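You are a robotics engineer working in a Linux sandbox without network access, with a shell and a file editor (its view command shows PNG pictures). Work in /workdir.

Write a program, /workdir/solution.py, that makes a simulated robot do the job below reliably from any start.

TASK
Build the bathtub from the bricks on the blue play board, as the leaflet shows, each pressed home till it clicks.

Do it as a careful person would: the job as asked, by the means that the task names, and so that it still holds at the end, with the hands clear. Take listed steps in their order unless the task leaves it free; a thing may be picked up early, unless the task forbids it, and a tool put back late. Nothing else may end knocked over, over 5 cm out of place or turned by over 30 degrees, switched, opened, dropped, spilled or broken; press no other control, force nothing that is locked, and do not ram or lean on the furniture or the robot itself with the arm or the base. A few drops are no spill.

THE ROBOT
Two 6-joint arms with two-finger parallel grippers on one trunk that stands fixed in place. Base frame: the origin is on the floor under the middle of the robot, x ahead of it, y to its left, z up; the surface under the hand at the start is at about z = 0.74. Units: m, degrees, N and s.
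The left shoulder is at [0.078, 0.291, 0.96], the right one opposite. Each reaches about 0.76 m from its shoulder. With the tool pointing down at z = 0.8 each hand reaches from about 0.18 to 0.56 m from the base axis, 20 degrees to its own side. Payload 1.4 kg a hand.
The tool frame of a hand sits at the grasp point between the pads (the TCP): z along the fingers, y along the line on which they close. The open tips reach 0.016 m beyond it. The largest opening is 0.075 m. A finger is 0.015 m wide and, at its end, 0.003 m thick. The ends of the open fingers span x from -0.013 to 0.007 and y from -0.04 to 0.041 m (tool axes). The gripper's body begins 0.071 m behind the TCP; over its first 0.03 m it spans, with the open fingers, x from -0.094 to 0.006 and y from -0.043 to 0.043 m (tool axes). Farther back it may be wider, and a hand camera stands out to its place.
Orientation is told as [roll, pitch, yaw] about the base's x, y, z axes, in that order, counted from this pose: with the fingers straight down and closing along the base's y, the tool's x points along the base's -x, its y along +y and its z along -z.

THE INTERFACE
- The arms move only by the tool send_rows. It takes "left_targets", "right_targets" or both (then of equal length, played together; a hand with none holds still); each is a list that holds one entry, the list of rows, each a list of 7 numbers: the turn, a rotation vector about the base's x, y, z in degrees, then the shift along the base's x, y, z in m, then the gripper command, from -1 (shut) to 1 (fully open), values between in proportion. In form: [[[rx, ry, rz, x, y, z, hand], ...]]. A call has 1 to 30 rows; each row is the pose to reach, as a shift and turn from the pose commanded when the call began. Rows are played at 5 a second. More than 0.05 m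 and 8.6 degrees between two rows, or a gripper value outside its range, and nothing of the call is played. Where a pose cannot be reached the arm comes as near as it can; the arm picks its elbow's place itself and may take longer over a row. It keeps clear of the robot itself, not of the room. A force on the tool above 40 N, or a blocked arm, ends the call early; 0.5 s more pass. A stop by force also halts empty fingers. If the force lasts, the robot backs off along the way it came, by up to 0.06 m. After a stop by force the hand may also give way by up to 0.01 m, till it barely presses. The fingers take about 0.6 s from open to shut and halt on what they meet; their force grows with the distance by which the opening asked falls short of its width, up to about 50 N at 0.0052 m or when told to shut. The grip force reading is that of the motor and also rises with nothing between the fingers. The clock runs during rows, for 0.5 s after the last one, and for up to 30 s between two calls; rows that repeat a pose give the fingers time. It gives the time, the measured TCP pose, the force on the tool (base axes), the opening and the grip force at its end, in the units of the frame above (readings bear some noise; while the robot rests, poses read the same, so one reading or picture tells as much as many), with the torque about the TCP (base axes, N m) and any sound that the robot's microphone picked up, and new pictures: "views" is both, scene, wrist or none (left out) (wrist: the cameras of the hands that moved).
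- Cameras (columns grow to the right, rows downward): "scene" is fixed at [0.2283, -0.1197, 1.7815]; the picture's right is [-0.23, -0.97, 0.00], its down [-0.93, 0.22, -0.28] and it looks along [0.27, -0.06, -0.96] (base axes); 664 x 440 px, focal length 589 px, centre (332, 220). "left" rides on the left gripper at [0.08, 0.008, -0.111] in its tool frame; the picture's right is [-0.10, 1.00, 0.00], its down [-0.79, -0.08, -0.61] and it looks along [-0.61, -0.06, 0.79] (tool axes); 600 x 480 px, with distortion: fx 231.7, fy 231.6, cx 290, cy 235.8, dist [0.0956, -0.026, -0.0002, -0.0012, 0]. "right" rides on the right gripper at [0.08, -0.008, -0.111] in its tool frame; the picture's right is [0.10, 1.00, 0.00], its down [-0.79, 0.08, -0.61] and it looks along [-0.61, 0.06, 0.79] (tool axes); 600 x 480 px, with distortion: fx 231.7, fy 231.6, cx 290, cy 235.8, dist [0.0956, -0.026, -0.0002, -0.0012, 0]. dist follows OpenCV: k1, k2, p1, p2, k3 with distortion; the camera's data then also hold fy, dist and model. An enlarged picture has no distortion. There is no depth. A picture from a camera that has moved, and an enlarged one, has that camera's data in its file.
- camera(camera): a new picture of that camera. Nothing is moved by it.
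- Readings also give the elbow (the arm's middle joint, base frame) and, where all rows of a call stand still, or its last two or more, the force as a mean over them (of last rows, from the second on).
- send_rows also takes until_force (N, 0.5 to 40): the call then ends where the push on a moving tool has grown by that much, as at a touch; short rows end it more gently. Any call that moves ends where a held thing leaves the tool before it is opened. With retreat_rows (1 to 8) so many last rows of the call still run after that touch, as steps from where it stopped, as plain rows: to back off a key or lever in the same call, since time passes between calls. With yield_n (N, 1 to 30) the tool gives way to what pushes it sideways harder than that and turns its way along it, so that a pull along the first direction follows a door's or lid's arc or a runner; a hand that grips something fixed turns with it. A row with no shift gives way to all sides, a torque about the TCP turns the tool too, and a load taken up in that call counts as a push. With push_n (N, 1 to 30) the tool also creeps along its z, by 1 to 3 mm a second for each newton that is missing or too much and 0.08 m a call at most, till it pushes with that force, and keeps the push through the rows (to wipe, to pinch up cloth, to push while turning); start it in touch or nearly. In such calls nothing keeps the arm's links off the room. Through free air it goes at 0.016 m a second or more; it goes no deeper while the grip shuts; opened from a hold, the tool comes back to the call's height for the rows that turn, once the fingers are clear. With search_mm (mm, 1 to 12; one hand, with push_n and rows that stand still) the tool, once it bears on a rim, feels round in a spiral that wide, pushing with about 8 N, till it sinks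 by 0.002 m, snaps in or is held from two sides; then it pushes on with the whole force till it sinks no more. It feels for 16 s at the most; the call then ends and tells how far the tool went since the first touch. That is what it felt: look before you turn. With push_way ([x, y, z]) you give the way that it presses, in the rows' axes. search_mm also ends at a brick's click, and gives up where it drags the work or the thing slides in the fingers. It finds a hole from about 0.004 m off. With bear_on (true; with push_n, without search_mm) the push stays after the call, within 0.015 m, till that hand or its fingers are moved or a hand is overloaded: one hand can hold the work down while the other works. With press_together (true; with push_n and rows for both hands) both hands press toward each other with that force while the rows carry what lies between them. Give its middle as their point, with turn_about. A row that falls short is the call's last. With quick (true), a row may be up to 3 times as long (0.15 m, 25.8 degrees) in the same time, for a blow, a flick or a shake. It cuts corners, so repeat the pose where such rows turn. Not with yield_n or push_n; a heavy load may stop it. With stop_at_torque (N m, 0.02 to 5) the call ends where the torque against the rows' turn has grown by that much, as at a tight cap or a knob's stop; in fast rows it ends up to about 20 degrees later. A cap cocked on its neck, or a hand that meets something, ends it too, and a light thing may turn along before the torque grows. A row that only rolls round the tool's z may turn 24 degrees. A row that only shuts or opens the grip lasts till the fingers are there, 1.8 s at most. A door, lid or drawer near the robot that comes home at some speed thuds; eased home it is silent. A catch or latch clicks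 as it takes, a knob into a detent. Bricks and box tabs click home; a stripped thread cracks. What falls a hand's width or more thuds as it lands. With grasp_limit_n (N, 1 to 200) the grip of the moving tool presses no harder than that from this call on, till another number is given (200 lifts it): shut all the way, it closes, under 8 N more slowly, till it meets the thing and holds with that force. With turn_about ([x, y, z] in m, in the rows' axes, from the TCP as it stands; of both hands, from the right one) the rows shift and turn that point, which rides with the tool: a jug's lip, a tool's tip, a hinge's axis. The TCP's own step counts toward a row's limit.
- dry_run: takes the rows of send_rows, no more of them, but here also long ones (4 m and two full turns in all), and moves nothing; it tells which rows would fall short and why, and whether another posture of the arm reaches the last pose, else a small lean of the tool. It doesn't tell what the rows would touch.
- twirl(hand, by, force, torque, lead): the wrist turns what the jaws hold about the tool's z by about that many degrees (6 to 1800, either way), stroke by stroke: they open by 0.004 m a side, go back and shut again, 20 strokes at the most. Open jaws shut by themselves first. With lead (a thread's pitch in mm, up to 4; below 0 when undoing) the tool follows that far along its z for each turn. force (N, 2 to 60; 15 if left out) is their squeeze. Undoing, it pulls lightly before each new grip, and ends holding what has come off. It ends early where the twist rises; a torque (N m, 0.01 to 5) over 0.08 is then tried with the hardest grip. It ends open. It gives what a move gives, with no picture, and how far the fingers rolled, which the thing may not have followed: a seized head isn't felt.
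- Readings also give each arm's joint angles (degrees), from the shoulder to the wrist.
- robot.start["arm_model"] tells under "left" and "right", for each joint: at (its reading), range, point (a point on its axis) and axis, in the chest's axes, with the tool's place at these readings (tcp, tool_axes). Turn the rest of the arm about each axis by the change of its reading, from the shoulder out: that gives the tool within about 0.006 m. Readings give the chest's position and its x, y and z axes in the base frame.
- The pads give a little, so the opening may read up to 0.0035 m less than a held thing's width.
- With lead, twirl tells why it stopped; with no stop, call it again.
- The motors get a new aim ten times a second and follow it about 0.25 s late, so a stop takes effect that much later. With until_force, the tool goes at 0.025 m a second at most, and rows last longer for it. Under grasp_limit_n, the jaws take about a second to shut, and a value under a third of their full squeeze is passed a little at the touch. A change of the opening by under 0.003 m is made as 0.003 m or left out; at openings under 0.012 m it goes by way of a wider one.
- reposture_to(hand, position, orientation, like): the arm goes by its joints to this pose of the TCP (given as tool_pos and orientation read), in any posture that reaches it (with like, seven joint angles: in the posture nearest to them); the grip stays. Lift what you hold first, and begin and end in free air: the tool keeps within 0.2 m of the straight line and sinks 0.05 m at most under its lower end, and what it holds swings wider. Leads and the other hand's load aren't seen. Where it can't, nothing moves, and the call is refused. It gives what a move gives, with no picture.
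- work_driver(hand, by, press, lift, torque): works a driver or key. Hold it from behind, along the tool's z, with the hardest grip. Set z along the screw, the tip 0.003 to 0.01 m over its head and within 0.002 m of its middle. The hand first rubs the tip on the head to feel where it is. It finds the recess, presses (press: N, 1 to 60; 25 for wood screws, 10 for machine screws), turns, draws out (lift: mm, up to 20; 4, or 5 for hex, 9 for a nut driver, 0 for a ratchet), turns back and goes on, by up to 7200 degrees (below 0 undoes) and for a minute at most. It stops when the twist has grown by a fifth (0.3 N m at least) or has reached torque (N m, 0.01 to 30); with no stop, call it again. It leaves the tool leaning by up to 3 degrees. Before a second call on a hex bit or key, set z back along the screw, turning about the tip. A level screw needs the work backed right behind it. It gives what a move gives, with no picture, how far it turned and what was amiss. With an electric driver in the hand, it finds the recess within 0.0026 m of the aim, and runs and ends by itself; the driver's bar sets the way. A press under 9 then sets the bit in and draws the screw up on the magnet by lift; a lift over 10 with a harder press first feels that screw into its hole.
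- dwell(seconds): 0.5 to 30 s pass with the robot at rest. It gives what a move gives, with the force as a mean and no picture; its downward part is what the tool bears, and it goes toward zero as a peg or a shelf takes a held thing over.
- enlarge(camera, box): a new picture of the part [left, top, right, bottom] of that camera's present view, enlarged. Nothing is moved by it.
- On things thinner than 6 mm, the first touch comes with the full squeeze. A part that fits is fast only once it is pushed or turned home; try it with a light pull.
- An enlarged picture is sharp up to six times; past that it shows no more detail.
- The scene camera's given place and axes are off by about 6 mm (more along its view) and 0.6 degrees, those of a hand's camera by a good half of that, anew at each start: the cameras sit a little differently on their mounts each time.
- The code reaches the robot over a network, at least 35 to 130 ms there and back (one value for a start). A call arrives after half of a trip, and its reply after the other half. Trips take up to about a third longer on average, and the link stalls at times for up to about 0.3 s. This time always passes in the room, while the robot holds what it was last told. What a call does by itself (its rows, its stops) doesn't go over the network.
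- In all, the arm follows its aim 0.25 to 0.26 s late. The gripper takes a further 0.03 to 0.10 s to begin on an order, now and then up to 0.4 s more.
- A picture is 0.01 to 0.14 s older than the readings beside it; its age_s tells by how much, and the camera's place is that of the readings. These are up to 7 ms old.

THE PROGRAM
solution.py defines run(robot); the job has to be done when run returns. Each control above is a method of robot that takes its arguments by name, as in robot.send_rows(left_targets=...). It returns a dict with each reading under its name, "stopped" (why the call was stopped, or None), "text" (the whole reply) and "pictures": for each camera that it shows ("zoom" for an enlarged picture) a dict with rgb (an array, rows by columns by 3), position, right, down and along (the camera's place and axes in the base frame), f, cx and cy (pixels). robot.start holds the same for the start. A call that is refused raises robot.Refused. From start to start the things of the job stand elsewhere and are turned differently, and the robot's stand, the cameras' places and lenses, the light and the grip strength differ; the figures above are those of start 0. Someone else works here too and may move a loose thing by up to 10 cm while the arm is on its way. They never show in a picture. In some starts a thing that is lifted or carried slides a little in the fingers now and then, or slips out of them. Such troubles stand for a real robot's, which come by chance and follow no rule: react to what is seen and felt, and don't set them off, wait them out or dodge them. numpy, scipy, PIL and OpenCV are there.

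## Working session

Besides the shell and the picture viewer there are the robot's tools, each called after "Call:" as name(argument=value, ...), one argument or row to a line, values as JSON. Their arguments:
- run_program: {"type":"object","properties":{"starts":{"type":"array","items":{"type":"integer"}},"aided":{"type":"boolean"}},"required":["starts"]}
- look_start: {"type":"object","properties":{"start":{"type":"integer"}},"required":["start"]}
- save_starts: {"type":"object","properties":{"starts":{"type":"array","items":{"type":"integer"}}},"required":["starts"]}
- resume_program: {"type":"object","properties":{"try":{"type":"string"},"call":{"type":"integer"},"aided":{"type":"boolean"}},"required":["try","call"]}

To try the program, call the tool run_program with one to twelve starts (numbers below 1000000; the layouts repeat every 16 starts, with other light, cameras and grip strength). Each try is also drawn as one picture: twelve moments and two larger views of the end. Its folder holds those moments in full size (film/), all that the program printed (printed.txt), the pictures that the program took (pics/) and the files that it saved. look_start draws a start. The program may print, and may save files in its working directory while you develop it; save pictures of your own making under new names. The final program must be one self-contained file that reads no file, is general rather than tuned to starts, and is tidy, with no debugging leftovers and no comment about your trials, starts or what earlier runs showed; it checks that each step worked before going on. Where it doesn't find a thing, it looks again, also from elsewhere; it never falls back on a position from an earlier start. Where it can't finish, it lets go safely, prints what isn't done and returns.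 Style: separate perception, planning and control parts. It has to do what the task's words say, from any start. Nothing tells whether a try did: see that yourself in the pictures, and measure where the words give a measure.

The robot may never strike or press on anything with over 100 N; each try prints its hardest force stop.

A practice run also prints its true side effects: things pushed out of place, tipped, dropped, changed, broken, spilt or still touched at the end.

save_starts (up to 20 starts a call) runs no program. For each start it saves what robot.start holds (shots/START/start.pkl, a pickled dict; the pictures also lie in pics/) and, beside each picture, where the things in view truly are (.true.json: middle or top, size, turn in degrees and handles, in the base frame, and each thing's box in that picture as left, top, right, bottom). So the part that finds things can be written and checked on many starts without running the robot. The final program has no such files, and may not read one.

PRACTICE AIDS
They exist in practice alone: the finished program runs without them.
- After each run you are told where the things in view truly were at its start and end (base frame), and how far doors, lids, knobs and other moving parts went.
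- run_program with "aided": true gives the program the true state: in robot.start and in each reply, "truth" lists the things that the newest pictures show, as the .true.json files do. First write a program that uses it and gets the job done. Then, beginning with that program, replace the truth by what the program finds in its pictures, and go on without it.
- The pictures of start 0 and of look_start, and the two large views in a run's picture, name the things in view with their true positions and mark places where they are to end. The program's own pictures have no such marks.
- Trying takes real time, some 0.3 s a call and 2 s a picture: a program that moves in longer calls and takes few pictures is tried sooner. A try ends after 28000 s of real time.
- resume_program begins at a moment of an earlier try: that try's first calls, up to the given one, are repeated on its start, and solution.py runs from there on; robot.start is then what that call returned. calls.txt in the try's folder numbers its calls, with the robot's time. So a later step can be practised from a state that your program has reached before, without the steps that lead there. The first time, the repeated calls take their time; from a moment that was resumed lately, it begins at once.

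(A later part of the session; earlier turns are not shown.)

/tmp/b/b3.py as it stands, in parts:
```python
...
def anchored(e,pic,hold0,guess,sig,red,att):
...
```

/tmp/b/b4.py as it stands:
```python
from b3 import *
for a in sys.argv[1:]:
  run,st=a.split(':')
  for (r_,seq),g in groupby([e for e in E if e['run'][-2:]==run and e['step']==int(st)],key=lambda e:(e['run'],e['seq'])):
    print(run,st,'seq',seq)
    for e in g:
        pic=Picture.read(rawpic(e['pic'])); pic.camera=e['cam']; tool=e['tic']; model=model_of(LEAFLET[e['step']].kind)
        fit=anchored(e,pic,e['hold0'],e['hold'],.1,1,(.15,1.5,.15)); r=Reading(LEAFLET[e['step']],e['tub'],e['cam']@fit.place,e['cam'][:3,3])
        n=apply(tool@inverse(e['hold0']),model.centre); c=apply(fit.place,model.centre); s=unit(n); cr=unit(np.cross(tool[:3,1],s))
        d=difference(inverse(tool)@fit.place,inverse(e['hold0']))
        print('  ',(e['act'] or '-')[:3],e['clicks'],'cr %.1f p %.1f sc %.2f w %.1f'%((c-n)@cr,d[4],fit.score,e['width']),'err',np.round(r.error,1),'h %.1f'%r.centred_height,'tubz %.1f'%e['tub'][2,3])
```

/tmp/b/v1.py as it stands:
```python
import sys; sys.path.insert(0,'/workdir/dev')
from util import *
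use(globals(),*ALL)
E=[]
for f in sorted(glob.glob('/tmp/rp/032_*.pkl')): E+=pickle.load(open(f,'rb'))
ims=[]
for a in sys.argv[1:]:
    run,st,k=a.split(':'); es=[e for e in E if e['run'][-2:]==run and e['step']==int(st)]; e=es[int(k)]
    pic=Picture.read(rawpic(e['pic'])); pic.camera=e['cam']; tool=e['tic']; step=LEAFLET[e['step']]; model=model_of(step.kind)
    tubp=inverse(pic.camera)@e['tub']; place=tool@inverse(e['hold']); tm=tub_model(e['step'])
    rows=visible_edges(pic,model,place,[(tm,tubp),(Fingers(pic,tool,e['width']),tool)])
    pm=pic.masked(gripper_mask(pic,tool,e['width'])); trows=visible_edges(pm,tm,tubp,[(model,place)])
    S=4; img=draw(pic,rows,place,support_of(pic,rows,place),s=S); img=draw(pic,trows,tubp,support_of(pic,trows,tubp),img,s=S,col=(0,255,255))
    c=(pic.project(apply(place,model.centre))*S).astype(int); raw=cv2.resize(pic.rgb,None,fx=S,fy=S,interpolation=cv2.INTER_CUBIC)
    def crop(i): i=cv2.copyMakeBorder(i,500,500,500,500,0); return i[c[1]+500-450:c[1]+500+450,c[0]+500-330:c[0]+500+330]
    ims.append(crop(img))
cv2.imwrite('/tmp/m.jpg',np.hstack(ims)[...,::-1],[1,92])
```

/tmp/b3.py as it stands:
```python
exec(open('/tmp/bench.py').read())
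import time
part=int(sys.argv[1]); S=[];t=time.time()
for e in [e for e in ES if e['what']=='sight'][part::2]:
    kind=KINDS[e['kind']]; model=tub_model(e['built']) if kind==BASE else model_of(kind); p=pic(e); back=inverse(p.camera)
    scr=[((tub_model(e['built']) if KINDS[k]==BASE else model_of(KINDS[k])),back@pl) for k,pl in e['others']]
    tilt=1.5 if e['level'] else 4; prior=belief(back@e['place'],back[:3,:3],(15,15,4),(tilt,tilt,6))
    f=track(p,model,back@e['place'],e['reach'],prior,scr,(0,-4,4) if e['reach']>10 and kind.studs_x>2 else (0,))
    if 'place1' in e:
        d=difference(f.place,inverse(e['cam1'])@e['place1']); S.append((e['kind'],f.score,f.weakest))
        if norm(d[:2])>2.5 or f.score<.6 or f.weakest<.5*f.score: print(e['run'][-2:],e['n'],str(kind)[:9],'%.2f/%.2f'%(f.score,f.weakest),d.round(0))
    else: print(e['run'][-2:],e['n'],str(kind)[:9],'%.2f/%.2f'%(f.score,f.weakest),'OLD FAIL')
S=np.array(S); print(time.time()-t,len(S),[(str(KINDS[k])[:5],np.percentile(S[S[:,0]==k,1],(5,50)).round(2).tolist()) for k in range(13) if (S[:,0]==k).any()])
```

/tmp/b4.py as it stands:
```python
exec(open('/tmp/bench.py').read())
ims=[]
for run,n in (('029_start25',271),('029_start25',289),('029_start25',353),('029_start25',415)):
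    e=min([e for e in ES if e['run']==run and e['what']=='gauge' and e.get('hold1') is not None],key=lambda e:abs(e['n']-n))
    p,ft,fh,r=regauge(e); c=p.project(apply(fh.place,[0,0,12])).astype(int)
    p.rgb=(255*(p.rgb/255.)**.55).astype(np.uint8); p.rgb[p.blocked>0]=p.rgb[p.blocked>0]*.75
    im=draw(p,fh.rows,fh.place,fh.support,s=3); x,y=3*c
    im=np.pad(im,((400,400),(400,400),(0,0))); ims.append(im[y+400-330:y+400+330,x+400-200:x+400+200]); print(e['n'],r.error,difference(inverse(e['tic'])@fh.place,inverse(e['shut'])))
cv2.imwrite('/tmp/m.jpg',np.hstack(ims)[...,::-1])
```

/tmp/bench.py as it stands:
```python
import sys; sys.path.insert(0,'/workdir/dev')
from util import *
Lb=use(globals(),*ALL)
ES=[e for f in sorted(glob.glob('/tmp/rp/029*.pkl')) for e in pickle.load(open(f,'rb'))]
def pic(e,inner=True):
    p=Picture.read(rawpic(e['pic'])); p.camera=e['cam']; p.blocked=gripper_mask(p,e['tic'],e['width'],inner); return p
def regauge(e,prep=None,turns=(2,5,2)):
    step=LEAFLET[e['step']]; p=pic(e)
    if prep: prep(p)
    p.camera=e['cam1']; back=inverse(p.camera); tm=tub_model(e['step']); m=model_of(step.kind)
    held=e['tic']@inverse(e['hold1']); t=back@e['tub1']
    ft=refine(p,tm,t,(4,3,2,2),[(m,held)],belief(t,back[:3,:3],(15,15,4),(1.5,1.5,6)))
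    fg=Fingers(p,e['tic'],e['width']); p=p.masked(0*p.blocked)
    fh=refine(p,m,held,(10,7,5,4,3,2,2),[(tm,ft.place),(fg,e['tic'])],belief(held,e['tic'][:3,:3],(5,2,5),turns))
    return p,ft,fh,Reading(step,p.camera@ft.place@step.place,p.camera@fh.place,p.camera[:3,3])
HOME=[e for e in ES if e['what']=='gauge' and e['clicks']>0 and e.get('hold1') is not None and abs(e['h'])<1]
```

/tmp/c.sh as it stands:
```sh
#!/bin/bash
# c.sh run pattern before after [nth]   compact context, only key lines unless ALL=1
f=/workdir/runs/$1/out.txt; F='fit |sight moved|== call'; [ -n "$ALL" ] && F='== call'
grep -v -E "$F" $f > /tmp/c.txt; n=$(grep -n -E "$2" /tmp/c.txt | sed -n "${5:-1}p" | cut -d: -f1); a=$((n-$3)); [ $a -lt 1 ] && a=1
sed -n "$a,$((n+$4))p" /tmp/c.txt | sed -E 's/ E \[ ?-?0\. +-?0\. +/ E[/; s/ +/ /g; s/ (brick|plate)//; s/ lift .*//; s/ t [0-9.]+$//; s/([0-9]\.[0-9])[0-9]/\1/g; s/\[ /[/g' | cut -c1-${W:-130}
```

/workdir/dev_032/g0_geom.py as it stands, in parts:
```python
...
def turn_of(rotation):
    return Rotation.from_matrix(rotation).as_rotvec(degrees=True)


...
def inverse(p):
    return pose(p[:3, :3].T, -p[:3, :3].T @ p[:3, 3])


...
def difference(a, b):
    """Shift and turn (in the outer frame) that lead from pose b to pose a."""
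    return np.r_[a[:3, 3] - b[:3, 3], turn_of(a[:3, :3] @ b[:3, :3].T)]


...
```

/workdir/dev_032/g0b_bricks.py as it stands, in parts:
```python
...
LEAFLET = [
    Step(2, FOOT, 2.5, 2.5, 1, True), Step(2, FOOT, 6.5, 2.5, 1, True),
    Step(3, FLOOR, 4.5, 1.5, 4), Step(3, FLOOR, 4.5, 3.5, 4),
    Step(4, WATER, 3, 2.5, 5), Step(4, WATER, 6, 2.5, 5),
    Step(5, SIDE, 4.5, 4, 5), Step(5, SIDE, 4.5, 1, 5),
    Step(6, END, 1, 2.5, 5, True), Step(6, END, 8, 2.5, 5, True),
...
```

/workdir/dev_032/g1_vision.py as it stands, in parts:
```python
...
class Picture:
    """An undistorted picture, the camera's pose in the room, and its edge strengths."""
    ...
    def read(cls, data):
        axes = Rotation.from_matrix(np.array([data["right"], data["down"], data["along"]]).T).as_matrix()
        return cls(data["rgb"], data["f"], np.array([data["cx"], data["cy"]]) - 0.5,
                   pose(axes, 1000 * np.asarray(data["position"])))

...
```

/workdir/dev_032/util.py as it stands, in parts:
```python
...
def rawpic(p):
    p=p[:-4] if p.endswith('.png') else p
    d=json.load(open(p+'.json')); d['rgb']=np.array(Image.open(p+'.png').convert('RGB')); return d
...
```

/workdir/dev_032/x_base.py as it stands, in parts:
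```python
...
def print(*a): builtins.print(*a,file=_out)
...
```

View /tmp/m.jpg

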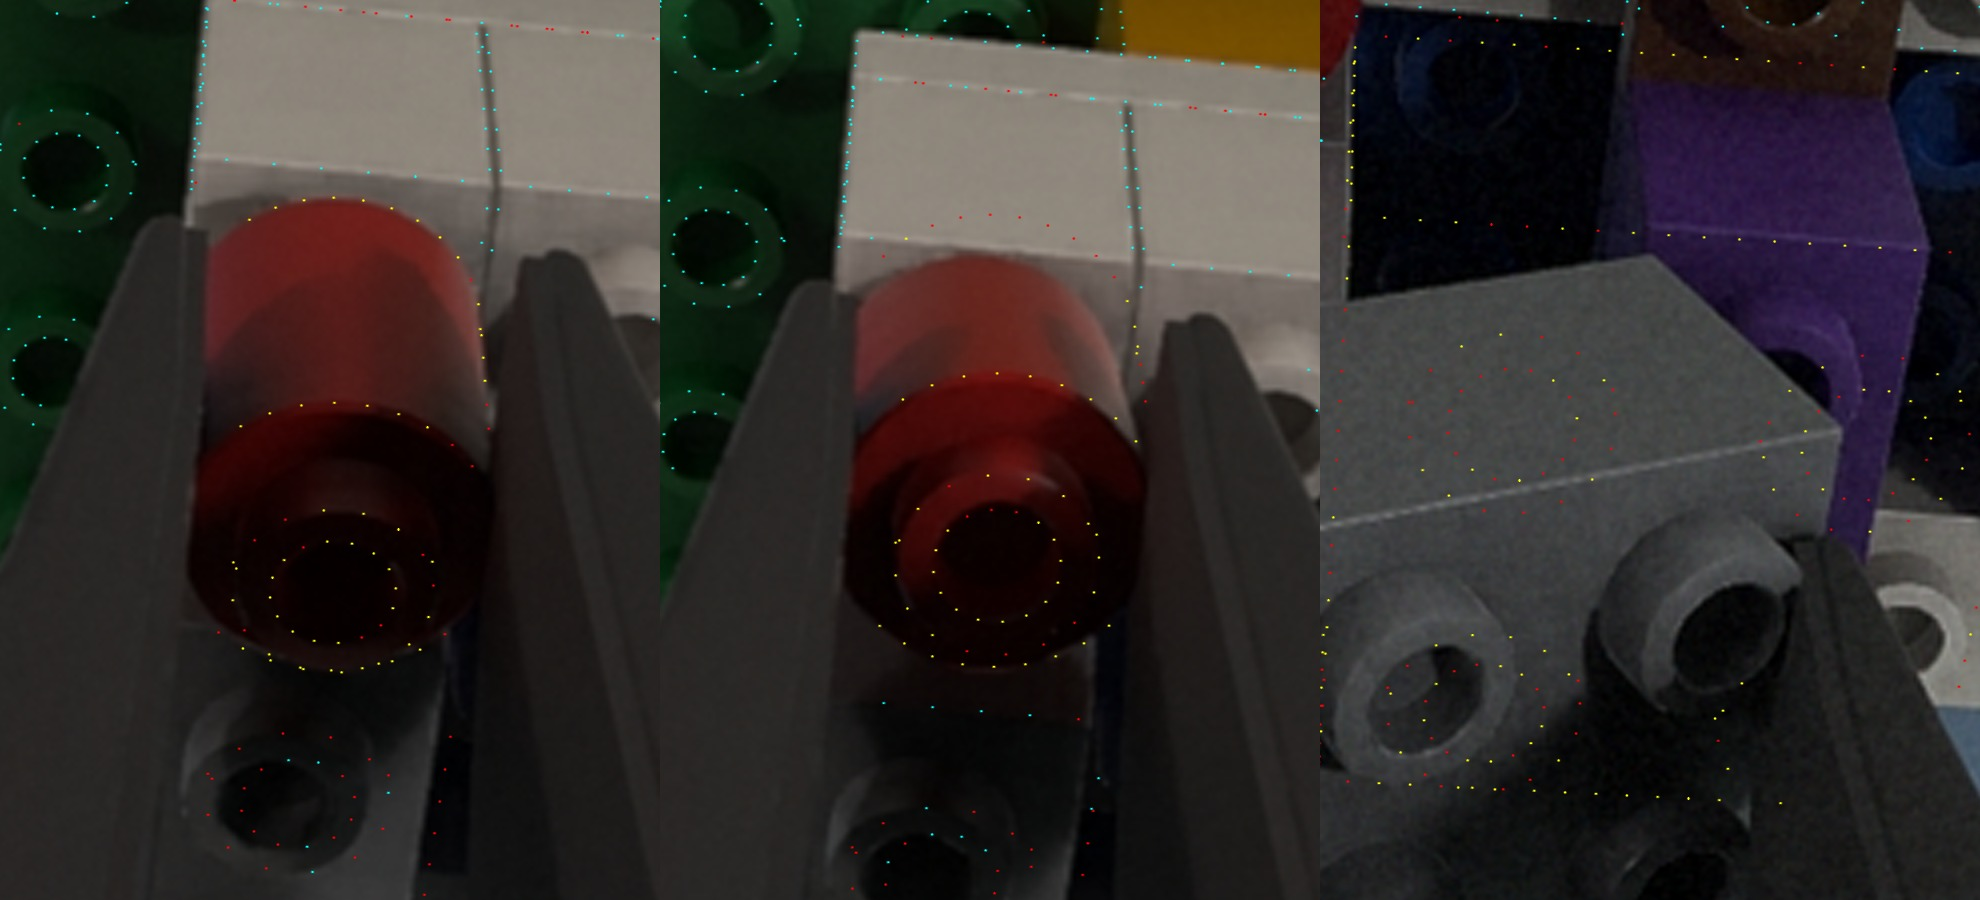

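```bash
cd /workdir; ls runs/032_start44 | grep -v -E "^(d|v|s)[0-9]" ; cd /tmp/b; python b4.py 44:13 42:13 36:16 45:16 | sed -E 's/ +/ /g'; python v1.py 44:13:-4 44:13:-1 44:14:1
```

```text
calls.txt
film
film.png
log.pkl
out.txt
pics
printed.txt
solution.py
start.pkl
44 13 seq 13
 - 0 cr -0.1 p -0.3 sc 0.69 w 14.4 err [-0.6 0. 42.6 -0.1 -0. 0.1] h 41.8 tubz 747.0
 - 0 cr -0.3 p -0.6 sc 0.70 w 14.4 err [-0.4 0.3 10.2 -0. -0.2 -0.6] h 9.7 tubz 747.0
 - 0 cr -0.2 p -0.8 sc 0.63 w 14.4 err [-0.9 2.3 5.1 2.3 -0.2 -0.1] h 4.5 tubz 747.0
 - 0 cr -0.3 p -0.9 sc 0.69 w 14.4 err [-0.9 -1.1 4.9 1.3 -0.3 -0.1] h 3.4 tubz 747.0
 - 0 cr -0.3 p -0.9 sc 0.65 w 14.4 err [-1.2 1.4 5.1 2. -0.2 -0.1] h 3.9 tubz 747.0
 - 0 cr -0.3 p -0.9 sc 0.65 w 14.4 err [-0.3 -0.1 3.7 1.5 -0.3 -0.1] h 3.3 tubz 747.0
 pre 1 cr -0.1 p -0.4 sc 0.63 w 14.4 err [-0.5 -0. 0.5 0.4 -0.2 0.3] h -0.1 tubz 747.0
 pre 1 cr -0.2 p -0.5 sc 0.64 w 14.4 err [-0.4 -0. 0.9 0.7 -1.4 0.2] h 0.4 tubz 747.0
 pre 1 cr -0.1 p -0.4 sc 0.65 w 14.4 err [-0.4 -0.1 0.9 1.2 -1.5 0.2] h 0.4 tubz 747.0
42 13 seq 14
 - 0 cr -0.3 p -1.2 sc 0.69 w 14.5 err [ 4.4 6. 45.3 0.7 -1.9 -0. ] h 51.9 tubz 747.0
 - 0 cr -0.2 p -0.9 sc 0.66 w 14.5 err [ 0.6 0.1 10.1 0.3 0.3 0.8] h 10.9 tubz 747.0
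 - 0 cr -0.5 p -2.0 sc 0.69 w 14.5 err [ 1.2 0.4 5.4 2. -0.8 1.1] h 7.1 tubz 747.0
 - 0 cr -0.5 p -1.9 sc 0.67 w 14.5 err [-0.3 0.2 4.5 1.9 -0.3 0.8] h 4.1 tubz 747.0
 pre 1 cr -0.5 p -2.0 sc 0.70 w 14.5 err [-0.3 -0. 1. 0.7 -0.8 0.7] h 0.6 tubz 747.0
36 16 seq 22
 - 0 cr -0.5 p 0.5 sc 0.69 w 14.6 err [-0.8 -0.1 22.5 -0.7 0.7 -0.1] h 21.5 tubz 747.0
 - 0 cr -0.6 p -0.2 sc 0.69 w 14.6 err [-1.8 1.6 9.3 0.6 0.6 1.1] h 7.1 tubz 747.0
 - 0 cr -0.5 p 0.2 sc 0.67 w 14.6 err [-2. 1.4 5.2 0.8 0.7 0.5] h 2.6 tubz 747.0
 - 0 cr -0.4 p 0.5 sc 0.64 w 14.6 err [-1.1 0.5 5. 0.5 0.7 0.6] h 3.5 tubz 747.0
 pre 0 cr -0.4 p 0.2 sc 0.62 w 14.6 err [-1.1 0.4 5.2 0.6 1.2 1.1] h 3.7 tubz 747.0
 - 0 cr -0.5 p 0.2 sc 0.59 w 14.6 err [-1.5 0.3 5.2 0.7 1.3 1.1] h 3.1 tubz 747.0
 pre 1 cr -1.0 p -0.1 sc 0.61 w 14.8 err [-0.5 0.2 0.4 1.7 0.9 -0.4] h -0.2 tubz 747.0
 pre 1 cr -0.9 p -0.9 sc 0.67 w 14.8 err [-0.8 0.1 0.9 1.6 -2.3 -0.3] h -0.1 tubz 747.0
 pre 2 cr -0.9 p -0.7 sc 0.64 w 14.8 err [-0.8 0.1 0.7 1.3 -1.5 -0.7] h -0.3 tubz 747.0
45 16 seq 19
 - 0 cr -0.2 p -0.5 sc 0.77 w 14.6 err [-2.2 -0.2 21.6 -0.6 -0.4 -0.1] h 18.5 tubz 747.0
 - 0 cr -0.1 p 0.0 sc 0.74 w 14.6 err [-4. 0.3 8.5 -0.4 0.7 0. ] h 3.0 tubz 747.0
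 - 0 cr -0.4 p -1.2 sc 0.75 w 14.6 err [-3.6 0.1 5.3 -0.4 -1.4 -0.4] h 0.4 tubz 747.0
 - 0 cr -0.2 p -0.5 sc 0.75 w 14.6 err [-0.8 -0.2 4.6 -0.4 -1.6 -0.7] h 3.5 tubz 747.0
 pre 1 cr -0.2 p -0.3 sc 0.75 w 14.6 err [-0.8 -0.1 0.9 0.4 0.2 -0.1] h -0.2 tubz 747.0
 pre 1 cr -0.2 p 0.0 sc 0.76 w 14.6 err [-1. -0.2 1.1 0.5 -0.9 -0.6] h -0.3 tubz 747.0
```

View /tmp/m.jpg

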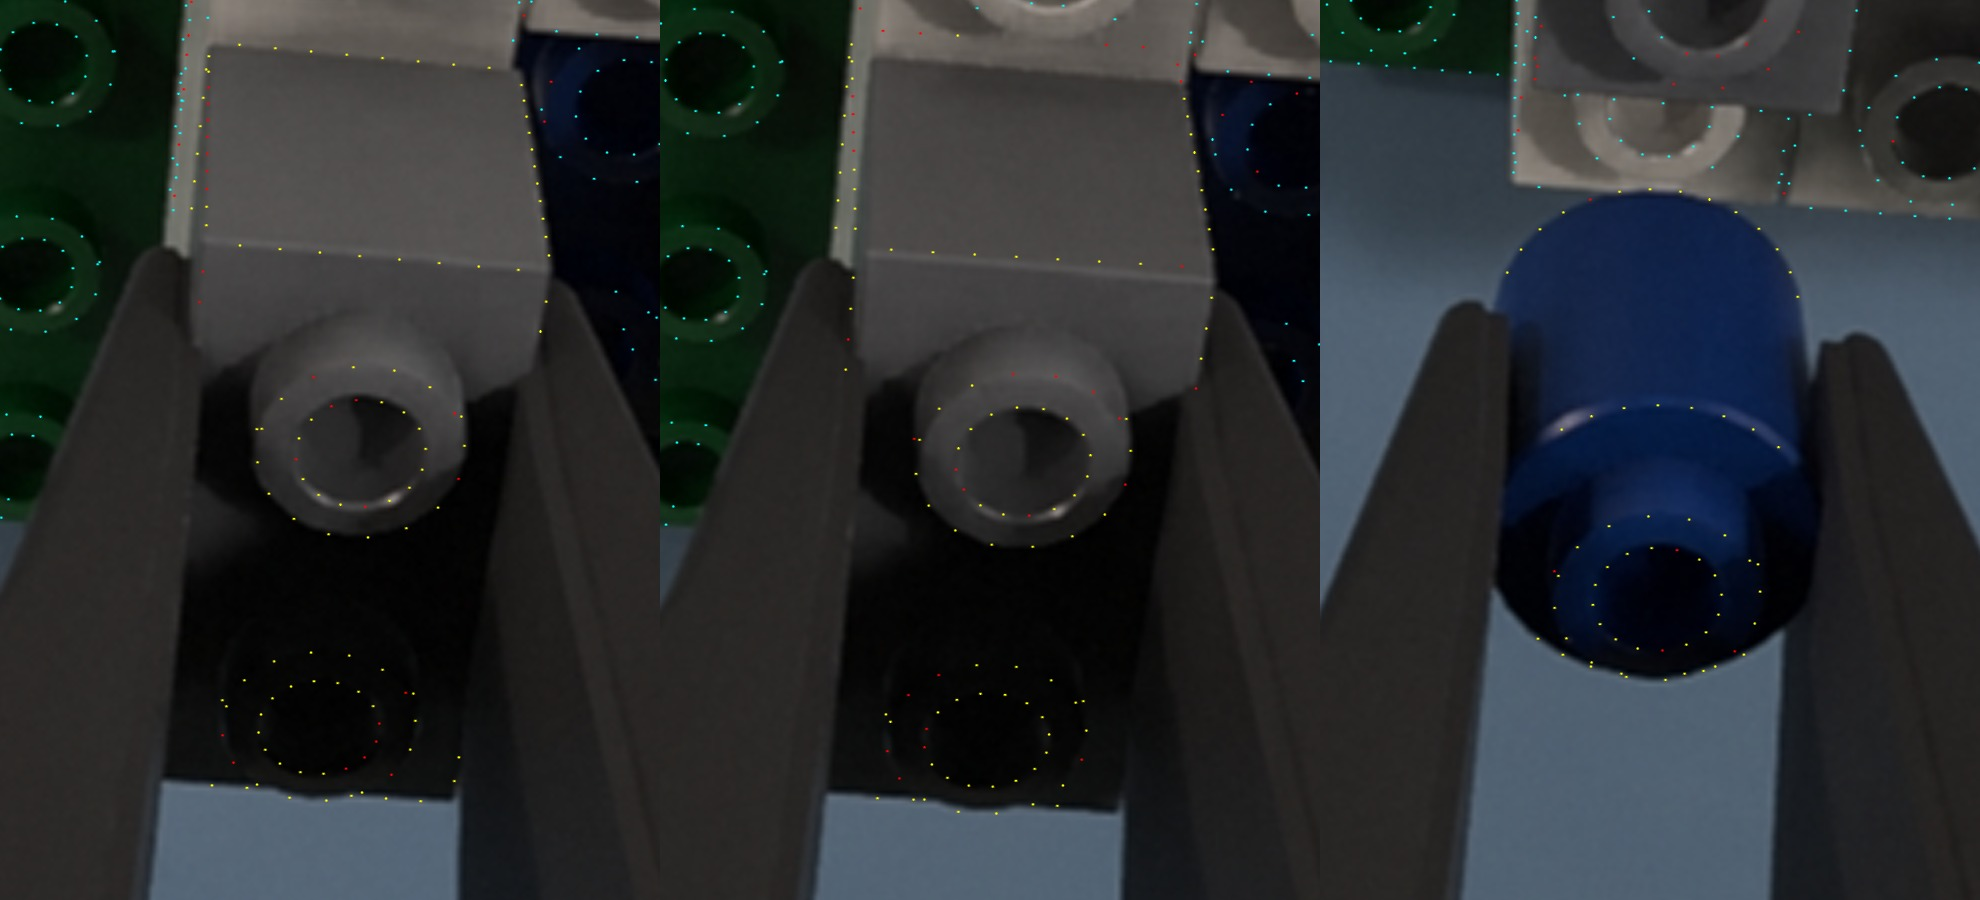

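```bash
cd /workdir; for r in 36 45; do /tmp/c.sh 032_start$r "SET grey 2x2" 3 27 1 | grep -v -E "held|HEARD" | cut -c1-100 | sed '/DONE/q' | head -18; done; cd /tmp/b; python b4.py 36:17 45:17 41:12 | sed -E 's/ +/ /g; s/tubz.*//'
```

```text
 at [2.4 1.8 0.6 ]
 at [0.6 2.1 1.3]
 shut w 30.7 of 31.4 from 55
SET grey 2x2
 gauge [-1.3 -2.6 11.6 -1.0 0.8 -0.4] h 9.7 x 2.6 lean -0.0 level None
 gauge [-2.3 0.0 6.0 0.0 0.6 0.3] h 2.8 x 0.2 lean 0.0 level 4.1
 gauge [-0.9 0.5 3.9 0.0 0.2 0.0] h 2.7 x 0.5 lean 0.0 level 4.1
press 29 right [-0.0 -0.2 -0.0] dq [0. -0.6 1. -0.7 0. 0. ] None
 gauge [-1.2 0.4 3.9 -0.0 -0.2 0. ] h 2.3 x 0.5 lean 0.0 level 4.1
press 38 right [0.0 0.2 -0. ] dq [0. 0. 0. 0. 0. -0.1] None
 gauge [-1.2 0.5 3.8 0.2 -0.4 0.2] h 2.3 x 0.5 lean 0.0 level 4.1
press 38 right [-0.2 0.4 -0.2] dq [0.3 0.4 -0.8 0.8 0.2 0.6] None
 gauge [-1.1 0.5 3.9 0.0 -0.0 -0.3] h 2.3 x 0.6 lean 0.0 level 4.1
REGRIP
press 38 right [-0.0 0.0 0.3] dq [0.1 0.3 0.4 -0.4 0.3 -0.7] click
 gauge [0.0 0.3 -0.2 -1.6 -0.0 0.2] h -0.0 x 0.3 lean -0.2 level 4.1
DONE 18 clicks 2 t 1033.4 call 803 rt 4036
PICK grey 2x2 right at [385.3 -460.4 749.6 ] tilt 0 tool z [0. -0. -1.]
 at [0.1 -0.2 0.7]
 shut w 30.8 of 31.4 from 55
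SET grey 2x2
 gauge [0.0 -1.5 14.4 -0.3 -0.2 -0.3] h 14.3 x 1.5 lean -0.0 level None
 gauge [-0.1 0.6 8.6 -0.0 0.1 0.3 ] h 8.4 x 0.6 lean 0.0 level None
 gauge [-0.2 0.7 3.9 -0.0 -0.1 0.2] h 3.7 x 0.7 lean 0.0 level 4.1
press 29 right [0.0 0.1 -0.2] dq [0. 0. -0.2 0.3 0.1 0.3] None
 gauge [-0.2 0.6 3.9 -0.4 -0.0 -0.4] h 3.7 x 0.6 lean -0.0 level 4.1
press 38 right [0.4 0.0 0.4] dq [-0.2 0.1 -0.1 0.1 -0.4 -0.8] None
 gauge [-0.3 0.5 4.0 -0.0 -0.2 0.5 ] h 3.6 x 0.6 lean 0.0 level 4.1
press 38 right [0.0 0.2 -0.5 ] dq [-0.1 0.1 -0.1 0. 0. 0.5] None
 gauge [-0.1 0.7 4.0 0.0 -0.2 -0.0] h 3.9 x 0.7 lean 0.0 level 4.1
REGRIP
press 38 right [-0.0 0.2 0.0] dq [0.1 0.4 -0.2 0.1 -0.7 0.1] None
 gauge [-12.5 15.2 -4.9 0.1 1.8 1.1 ] h -18.2 x 17.9 lean 0.2 level 4.1
ANEW
 gauge [-3.2 -0.4 5.8 -0.0 5.1 -1.1] h 0.8 x 0.2 lean 0.7 level 4.1
36 17 seq 23
 - 0 cr -0.2 p 0.4 sc 0.77 w 30.7 err [-1.5 -2.6 11.9 -0.8 0.9 -0.2] h 9.8 
 - 0 cr -0.2 p 0.3 sc 0.76 w 30.7 err [-2.5 0.1 6.3 0.2 0.6 0.5] h 2.9 
 - 1 cr -0.2 p 0.3 sc 0.75 w 30.7 err [-1.2 0.5 4.3 0.2 0.2 0.2] h 2.8 
 pre 1 cr -0.3 p 0.2 sc 0.76 w 30.7 err [-1.4 0.5 4.1 0.2 -0.3 0.1] h 2.3 
 pre 1 cr -0.2 p 0.0 sc 0.75 w 30.7 err [-1.4 0.5 4.2 0.2 -0.4 0.2] h 2.3 
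 pre 1 cr -0.3 p -0.0 sc 0.75 w 30.7 err [-1.4 0.6 4.2 0.1 -0.1 -0.4] h 2.4 
 reg 2 cr -1.0 p 1.0 sc 0.58 w 30.9 err [-1.3 0.9 1.2 -0.1 1.1 0.5] h -0.4 
45 17 seq 21
 - 0 cr -0.8 p -0.5 sc 0.80 w 30.8 err [-0.1 -1.6 14.7 -0.5 -0.3 -0.4] h 14.4 
 - 0 cr -0.8 p -0.5 sc 0.77 w 30.8 err [-0.3 0.5 8.9 -0.4 0.1 0.2] h 8.5 
 - 1 cr -0.8 p -0.5 sc 0.78 w 30.8 err [-0.4 0.6 4.2 -0.4 -0.3 0.1] h 3.7 
 pre 1 cr -0.8 p -0.6 sc 0.77 w 30.8 err [-0.3 0.6 4.1 -0.5 -0.2 -0.3] h 3.8 
 pre 1 cr -0.8 p -0.7 sc 0.78 w 30.8 err [-0.5 0.5 4.2 -0.2 -0.3 0.5] h 3.7 
 pre 1 cr -0.8 p -0.8 sc 0.78 w 30.5 err [-0.3 0.6 4.2 -0.1 -0.3 -0.1] h 3.9 
 reg 1 cr 13.2 p 0.3 sc 0.42 w 31.6 err [-12.5 14.5 -4.8 0.7 1. -0.5] h -18.6 
 - 1 cr 12.7 p -0.2 sc 0.39 w 31.6 err [-3.1 -1. 7.6 0.4 -1. -2.2] h 2.6 
 - 1 cr 11.9 p -0.0 sc 0.38 w 31.6 err [-3.7 -0.7 4.8 0.7 -5. -1.2] h -0.1 
41 12 seq 13
 - 0 cr -0.2 p -0.1 sc 0.70 w 14.6 err [ 1.6 0.4 15.4 -0.4 0.2 -0.1] h 17.7 
 - 0 cr -0.2 p -0.1 sc 0.71 w 14.6 err [-0.9 3.7 7.2 0.7 0.5 0.1] h 6.7 
 - 0 cr -0.2 p -0.1 sc 0.69 w 14.6 err [2.8 3.3 4. 0.6 0.3 0.4] h 8.4 
 - 0 cr -0.2 p -0.1 sc 0.65 w 14.6 err [-0.4 -1.3 4.1 -0.7 1. 0.4] h 3.4 
 - 0 cr -0.2 p -0.2 sc 0.67 w 14.6 err [-0.6 -0.1 4.2 -0.3 1.2 0.4] h 3.3 
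 pre 0 cr -0.2 p -0.1 sc 0.67 w 14.6 err [-0.6 -0.2 4.1 0.3 0.9 0.9] h 3.2 
 - 0 cr -0.2 p -0.2 sc 0.70 w 14.6 err [-1.2 0.2 4.1 0.2 0.9 -0.4] h 2.4 
 pre 0 cr -0.2 p -0.3 sc 0.67 w 14.6 err [-1.2 -0. 4.1 0.8 0.9 0.6] h 2.4 
 - 0 cr -0.2 p -0.2 sc 0.67 w 14.6 err [-0.6 0.1 4.1 0.7 0.9 0.6] h 3.3 
 pre 0 cr -0.2 p -0.1 sc 0.69 w 14.6 err [-0.6 0.2 4.1 0.6 1.2 0. ] h 3.4 
 - 0 cr -0.2 p -0.3 sc 0.65 w 14.6 err [-1. 0.3 4.2 0.6 1.2 0. ] h 2.8 
 pre 0 cr -0.2 p -0.2 sc 0.69 w 14.6 err [-1. 0.4 4.2 -0.3 1.2 -0.1] h 2.7 
 - 0 cr -0.2 p -0.2 sc 0.67 w 14.6 err [ 0.2 0.5 4.5 -0.3 1. -0.1] h 4.9 
 - 0 cr -0.2 p -0.3 sc 0.69 w 14.6 err [ 0.2 -0.3 4.1 -0.4 1.1 0. ] h 4.4 
 - 0 cr -0.2 p -0.2 sc 0.67 w 14.6 err [ 0.3 0. 2.9 -0.4 1.5 0.3] h 3.4 
 pre 0 cr -0.2 p -0.5 sc 0.66 w 14.6 err [0.3 0.1 0.1 0. 1.3 0.3] h 0.5 
 pre 0 cr -0.2 p -0.6 sc 0.62 w 14.6 err [0.3 0. 0.1 0.1 1.3 0.2] h 0.5 
 pre 0 cr -0.3 p -0.8 sc 0.68 w 14.6 err [0.4 0. 0.3 0. 1.6 0.3] h 0.9 
 reg 0 cr 0.8 p -1.2 sc 0.57 w 14.6 err [ 1.5 -0. -0.7 -0.1 1.6 0.2] h 1.5 
 pre 0 cr 0.9 p -0.9 sc 0.64 w 14.6 err [ 1.4 0.3 -1. -0.1 1.1 0.3] h 1.1 
 reg 0 cr 1.5 p -2.9 sc 0.56 w 14.6 err [ 3. 0.2 -2.2 -0.2 0.3 0.2] h 2.6 
 pre 0 cr 1.4 p -3.2 sc 0.63 w 14.6 err [ 3. 0.3 -2. -0.1 0.8 0.2] h 3.0 
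 reg 0 cr 3.8 p -3.9 sc 0.50 w 14.6 err [ 7.1 0.8 -7.4 0.2 -2.5 0.3] h 3.5 
 pre 0 cr 4.9 p -1.2 sc 0.40 w 14.6 err [ 6. 0.4 -8.4 0.2 -0.6 0.1] h 0.5 
 reg 1 cr 7.9 p -0.5 sc 0.48 w 14.6 err [ 8.3 0.5 -12.3 0.3 -1.8 -0.1] h -0.3 
```

```bash
cd /workdir; /tmp/c.sh 032_start41 "REGRIP" 18 50 1 | grep -v -E "held" | cut -c1-100 | sed '/DONE/q'
```

```text
 gauge [-0.4 0.3 5.8 -0.6 0.1 0.5] h 5.3 x 0.3 lean 0.0 level 4.1
 hop [0.7 0.4 0. 0. ]
 gauge [-0.5 -0.5 5.9 -0.6 -0.0 0.4 ] h 5.1 x 0.4 lean 0.0 level 4.1
 hop [0.7 -0.3 0. 0. ]
 gauge [-0.5 -0.2 4.9 -0.5 0.2 0.0] h 4.1 x 0.2 lean 0.0 level 4.1
press 29 right [0.5 -0.2 -0.0] dq [-0.3 0.1 0.4 -0.5 -0.5 -0.2] None
 gauge [-0.4 -0.2 1.8 -0.2 0.2 0.2] h 1.1 x 0.1 lean 0.0 level 4.1
press 38 right [0.2 -0.2 -0.2] dq [-0.1 0.2 -0.4 0.2 -0.1 0.1] None
 gauge [-0.3 -0.3 1.6 -0.3 0.3 -0.3 ] h 1.1 x 0.2 lean 0.0 level 4.1
 push stopped (right hand): the arm was blocked
press 38 right [0.3 -0.3 0.3 ] dq [0.1 0. 0.3 0.6 0.1 -0.1] None
 gauge [-0.2 -0.2 1.7 -0.3 0.8 0.0] h 1.3 x 0.2 lean 0.1 level 4.1
REGRIP
 push stopped (right hand): the arm was blocked
press 38 right [0.3 -0.8 -0.0] dq [-0.1 -1. 2.1 -0.4 -0.1 0. ] None
 gauge [-0.3 -0.3 1.9 -0.3 1.7 -0.6] h 1.3 x 0.3 lean 0.2 level 4.1
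 push stopped (right hand): the arm was blocked
press 38 right [0.3 -1.7 0.6] dq [0.2 -2.1 3.8 -1.9 0.1 -0.3] None
 gauge [-0.4 -0.2 2.1 -0.3 0.4 0.1] h 1.4 x 0.2 lean 0.0 level 4.1
REGRIP
 push stopped (right hand): the arm was blocked
press 38 right [0.3 -0.4 -0.1] dq [0. 0. 0.3 1.2 -0.1 0. ] None
 gauge [-0.2 -0.3 2.3 -0.5 1.1 -0.3] h 1.8 x 0.3 lean 0.1 level 4.1
 push stopped (right hand): the arm was blocked
press 38 right [0.5 -1.1 0.3] dq [0. -1.6 3.1 -1.2 -0.1 -0.4] None
 gauge [-0.4 -0.3 2.8 -0.3 1.6 -0.3] h 2.1 x 0.3 lean 0.2 level 4.1
REGRIP
press 38 right [0.3 -1.6 0.3] dq [0.2 -1.8 3.2 -2.8 0.1 -0.2] None
 gauge [-0.0 -0.2 1.3 -0.4 0.8 0.2] h 1.1 x 0.2 lean 0.1 level 4.1
press 38 right [0.4 -0.8 -0.2] dq [-0.3 -1. 1.5 -1.4 -0.1 0.2] None
 gauge [-1.2 -0.3 1.8 -0.3 1.6 0.3] h 0.0 x 0.1 lean 0.2 level 4.1
REGRIP
 HEARD click None
press 38 right [0.3 -1.6 -0.3] dq [-0.1 -1.2 2.1 -2. 0. 0.4] click
 gauge [-1.7 -0.3 1.7 -0.3 1.6 0.3] h -0.7 x 0.0 lean 0.2 level 4.1
DONE 13 clicks 1 t 903.1 call 657 rt 4063
```

```bash
cd /tmp/b; python v1.py 41:12:14 41:12:17 41:12:24
```

```text
(no output)
```

View /tmp/m.jpg

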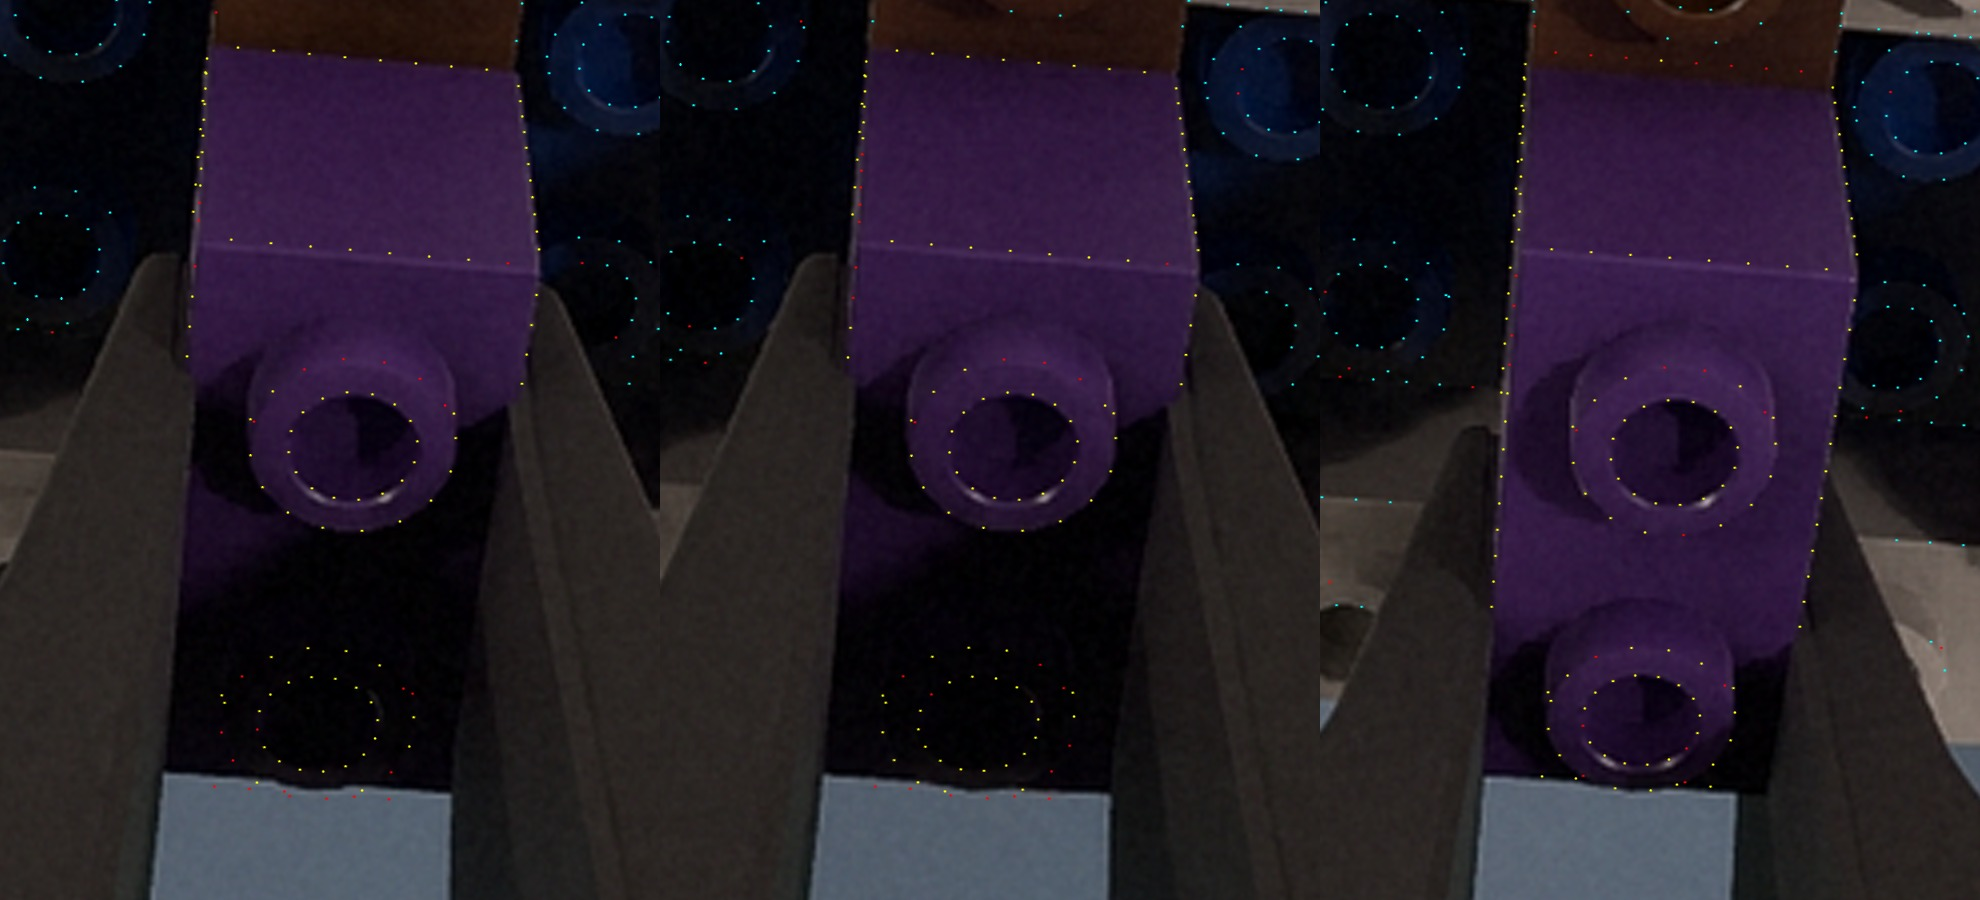

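```bash
cat > /tmp/b/b5.py <<'EOF'
from b3 import *
H=[]
for (run,seq),g in groupby(E,key=lambda e:(e['run'],e['seq'])):
    g=list(g); k=[i for i,e in enumerate(g) if e['clicks'] and e['act']=='press' and abs(e['h'])<1.5 and e['step']>=12 and i and not g[i-1]['clicks']]
    if k: H.append(g[:k[0]+1])
def rd(e,v):
    pic=Picture.read(rawpic(e['pic'])); pic.camera=e['cam']; fit=anchored(e,pic,e['hold0'],e['hold'],*v)
    return difference(inverse(e['tic'])@fit.place,inverse(e['hold0']))[4]
R=[]
for g in H:
    e=g[-1]; step=LEAFLET[e['step']]
    # pitch of a brick at its seat, in the tool frame
    true=turn_of((inverse(e['cam']@e['tic'])@e['tub']@step.place)[:3,:3]@e['hold0'][:3,:3]@np.eye(3)) if 0 else None
    up=(inverse(e['cam']@e['tic'])@e['tub'])[:3,2]; true=np.degrees(np.arctan2(-up[0],-up[2]))
    v=(.1,1,(.15,3,.15)); ps=[rd(x,v) for x in g]
    R.append((e['step'],true,ps[0],np.median(ps[:-1]),ps[-1])); print(e['run'][-2:],e['step'],'seat %.1f | first %.1f median %.1f home %.1f'%R[-1][1:])
R=np.array(R)
for name,m in (('1x2',np.isin(R[:,0],(12,13,16))),('round',np.isin(R[:,0],(14,15)))):
    print(name,'nominal %.2f±%.2f'%((-R[m,1]).mean(),R[m,1].std()),*['%.2f±%.2f'%((R[m,i]-R[m,1]).mean(),(R[m,i]-R[m,1]).std()) for i in (2,3,4)])
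EOF
cd /tmp/b; python b5.py
```

```text
36 12 seat -0.8 | first -0.3 median -0.2 home -0.9
36 13 seat -1.2 | first -0.4 median -0.6 home -1.1
36 14 seat -0.9 | first -1.6 median -0.7 home -0.2
36 15 seat -1.1 | first -0.8 median -0.9 home -1.4
36 16 seat -1.1 | first 0.6 median 0.2 home -0.1
37 12 seat 0.3 | first 0.7 median 0.4 home -0.2
37 13 seat 0.5 | first -0.4 median -0.4 home 0.5
37 14 seat 1.6 | first -0.6 median -0.3 home 1.5
37 15 seat -1.9 | first -1.0 median -1.4 home -0.4
37 16 seat 0.5 | first -0.4 median -0.5 home -0.1
37 17 seat 0.4 | first 0.3 median 0.2 home 0.6
38 12 seat -1.0 | first -0.4 median -0.1 home -0.3
39 12 seat 0.2 | first 0.4 median 0.4 home -0.6
39 13 seat -1.3 | first -0.7 median -0.9 home -0.7
39 14 seat -0.9 | first -0.9 median 0.2 home 0.4
42 12 seat -1.6 | first -0.3 median -0.3 home -1.1
42 13 seat -1.2 | first -1.4 median -1.7 home -2.1
42 14 seat 0.4 | first -0.8 median -0.3 home 0.2
42 15 seat -1.7 | first -0.6 median -1.1 home 0.1
44 12 seat -1.1 | first -0.8 median -1.1 home -1.7
44 13 seat -0.2 | first -0.3 median -0.9 home -0.4
44 14 seat -1.3 | first -1.3 median -0.3 home -0.4
45 12 seat -0.7 | first 0.2 median -0.2 home -0.5
45 13 seat -0.4 | first 0.1 median -0.7 home -0.6
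45 14 seat -0.9 | first -0.4 median 0.4 home -0.3
45 15 seat -1.9 | first -0.8 median -1.1 home -2.5
45 16 seat -0.4 | first -0.5 median -0.5 home -0.3
47 12 seat -1.2 | first -0.2 median -0.3 home -0.5
47 13 seat 0.0 | first 1.0 median 0.6 home 0.6
47 14 seat 0.0 | first -2.1 median -0.1 home 0.1
47 15 seat -0.5 | first -0.1 median -0.3 home -0.3
1x2 nominal 0.60±0.66 0.44±0.65 0.23±0.66 0.05±0.55
round nominal 0.76±0.98 -0.15±1.10 0.25±0.85 0.50±0.74
```

```bash
cd /workdir/runs; ls | tail -60 | tr '\n' ' '; echo; python - <<'EOF'
import re,glob
for f in sorted(glob.glob('0[23]*/out.txt')):
    n=0;cur='';out=[];done=0;last=''
    for l in open(f):
        if l.startswith('PICK'): cur=l.split(' at ')[0][5:]
        if 'shut w' in l: n+=1
        if l.startswith('DONE'): done=int(l.split()[1])
        if 'HEARD' in l and ('held' in l or 'thud' in l or 'pop' in l): out.append('[grip %d %s built %d: %s]'%(n,cur,done,l.strip()[6:95]))
    if out: print(f[:12],'grips',n,*out)
EOF
```

```text
012_start4 013_start4 014_start4 015_start4 016_start4 017_start4 018_start4 019_start4 020_start4 021_start4 022_start0 022_start1 022_start11 022_start13 022_start14 022_start2 022_start3 022_start5 022_start6 022_start7 022_start8 022_start9 023_start7 024_start7 025_start7 026_start7 027_start7 028_start1 028_start13 028_start14 028_start3 028_start5 028_start6 029_start16 029_start17 029_start18 029_start19 029_start20 029_start21 029_start22 029_start23 029_start24 029_start25 029_start26 029_start27 030_start4 031_start13 031_start2 032_start36 032_start37 032_start38 032_start39 032_start40 032_start41 032_start42 032_start43 032_start44 032_start45 032_start46 032_start47 
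029_start16/ grips 10 [grip 8 blue 2x3 plate right built 5: thud None]
029_start19/ grips 20 [grip 20 white 1x4 brick right built 9: None stopped in row 4 (right hand): the held thing left the tool; the commanded pose is n] [grip 20 green 6x10 plate right built 10: pop None]
029_start21/ grips 26 [grip 26 green 6x10 plate right built 13: pop, click, pop, pop None] [grip 26 green 6x10 plate right built 13: pop None] [grip 26 green 6x10 plate right built 13: pop None]
029_start24/ grips 6 [grip 5 green 6x10 plate right built 3: pop None]
029_start25/ grips 29 [grip 11 blue 2x3 plate right built 5: None stopped in row 4 (right hand): the held thing left the tool; the commanded pose is n] [grip 29 blue 1x1 round brick right built 14: pop None] [grip 29 blue 1x1 round brick right built 14: pop, pop None]
032_start36/ grips 33 [grip 30 red 1x1 round brick right built 15: pop, click None] [grip 32 grey 1x2 brick right built 16: pop, pop None]
032_start38/ grips 28 [grip 22 purple 1x2 brick right built 12: click, pop None] [grip 25 grey 1x2 brick right built 13: pop None] [grip 27 grey 1x2 brick right built 13: pop None] [grip 28 blue 1x1 round brick right built 14: thud None]
032_start39/ grips 30 [grip 24 grey 1x2 brick right built 13: pop None] [grip 27 blue 1x1 round brick right built 14: pop None] [grip 29 green 6x10 plate right built 15: pop None] [grip 30 red 1x1 round brick right built 15: pop None] [grip 30 red 1x1 round brick right built 15: pop None] [grip 30 red 1x1 round brick right built 15: pop None] [grip 30 red 1x1 round brick right built 15: pop None]
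032_start40/ grips 5 [grip 1 green 6x10 plate right built 0: None stopped in row 4 (right hand): the held thing left the tool; the commanded pose is n] [grip 5 yellow 2x4 brick right built 1: None stopped in row 18 (right hand): the held thing left the tool; the commanded pose is ]
032_start41/ grips 27 [grip 25 grey 1x2 brick left built 13: pop None] [grip 25 grey 1x2 brick right built 13: pop None]
032_start42/ grips 42 [grip 24 purple 1x2 brick right built 12: click, pop None]
032_start43/ grips 28 [grip 24 purple 1x2 brick right built 12: pop None] [grip 27 blue 1x1 round brick right built 14: click, pop None]
032_start44/ grips 28 [grip 24 grey 1x2 brick right built 13: pop None]
032_start45/ grips 32 [grip 25 grey 1x2 brick right built 13: pop None] [grip 30 grey 1x2 brick right built 16: pop None]
032_start47/ grips 33 [grip 24 purple 1x2 brick right built 12: click, pop None]
```

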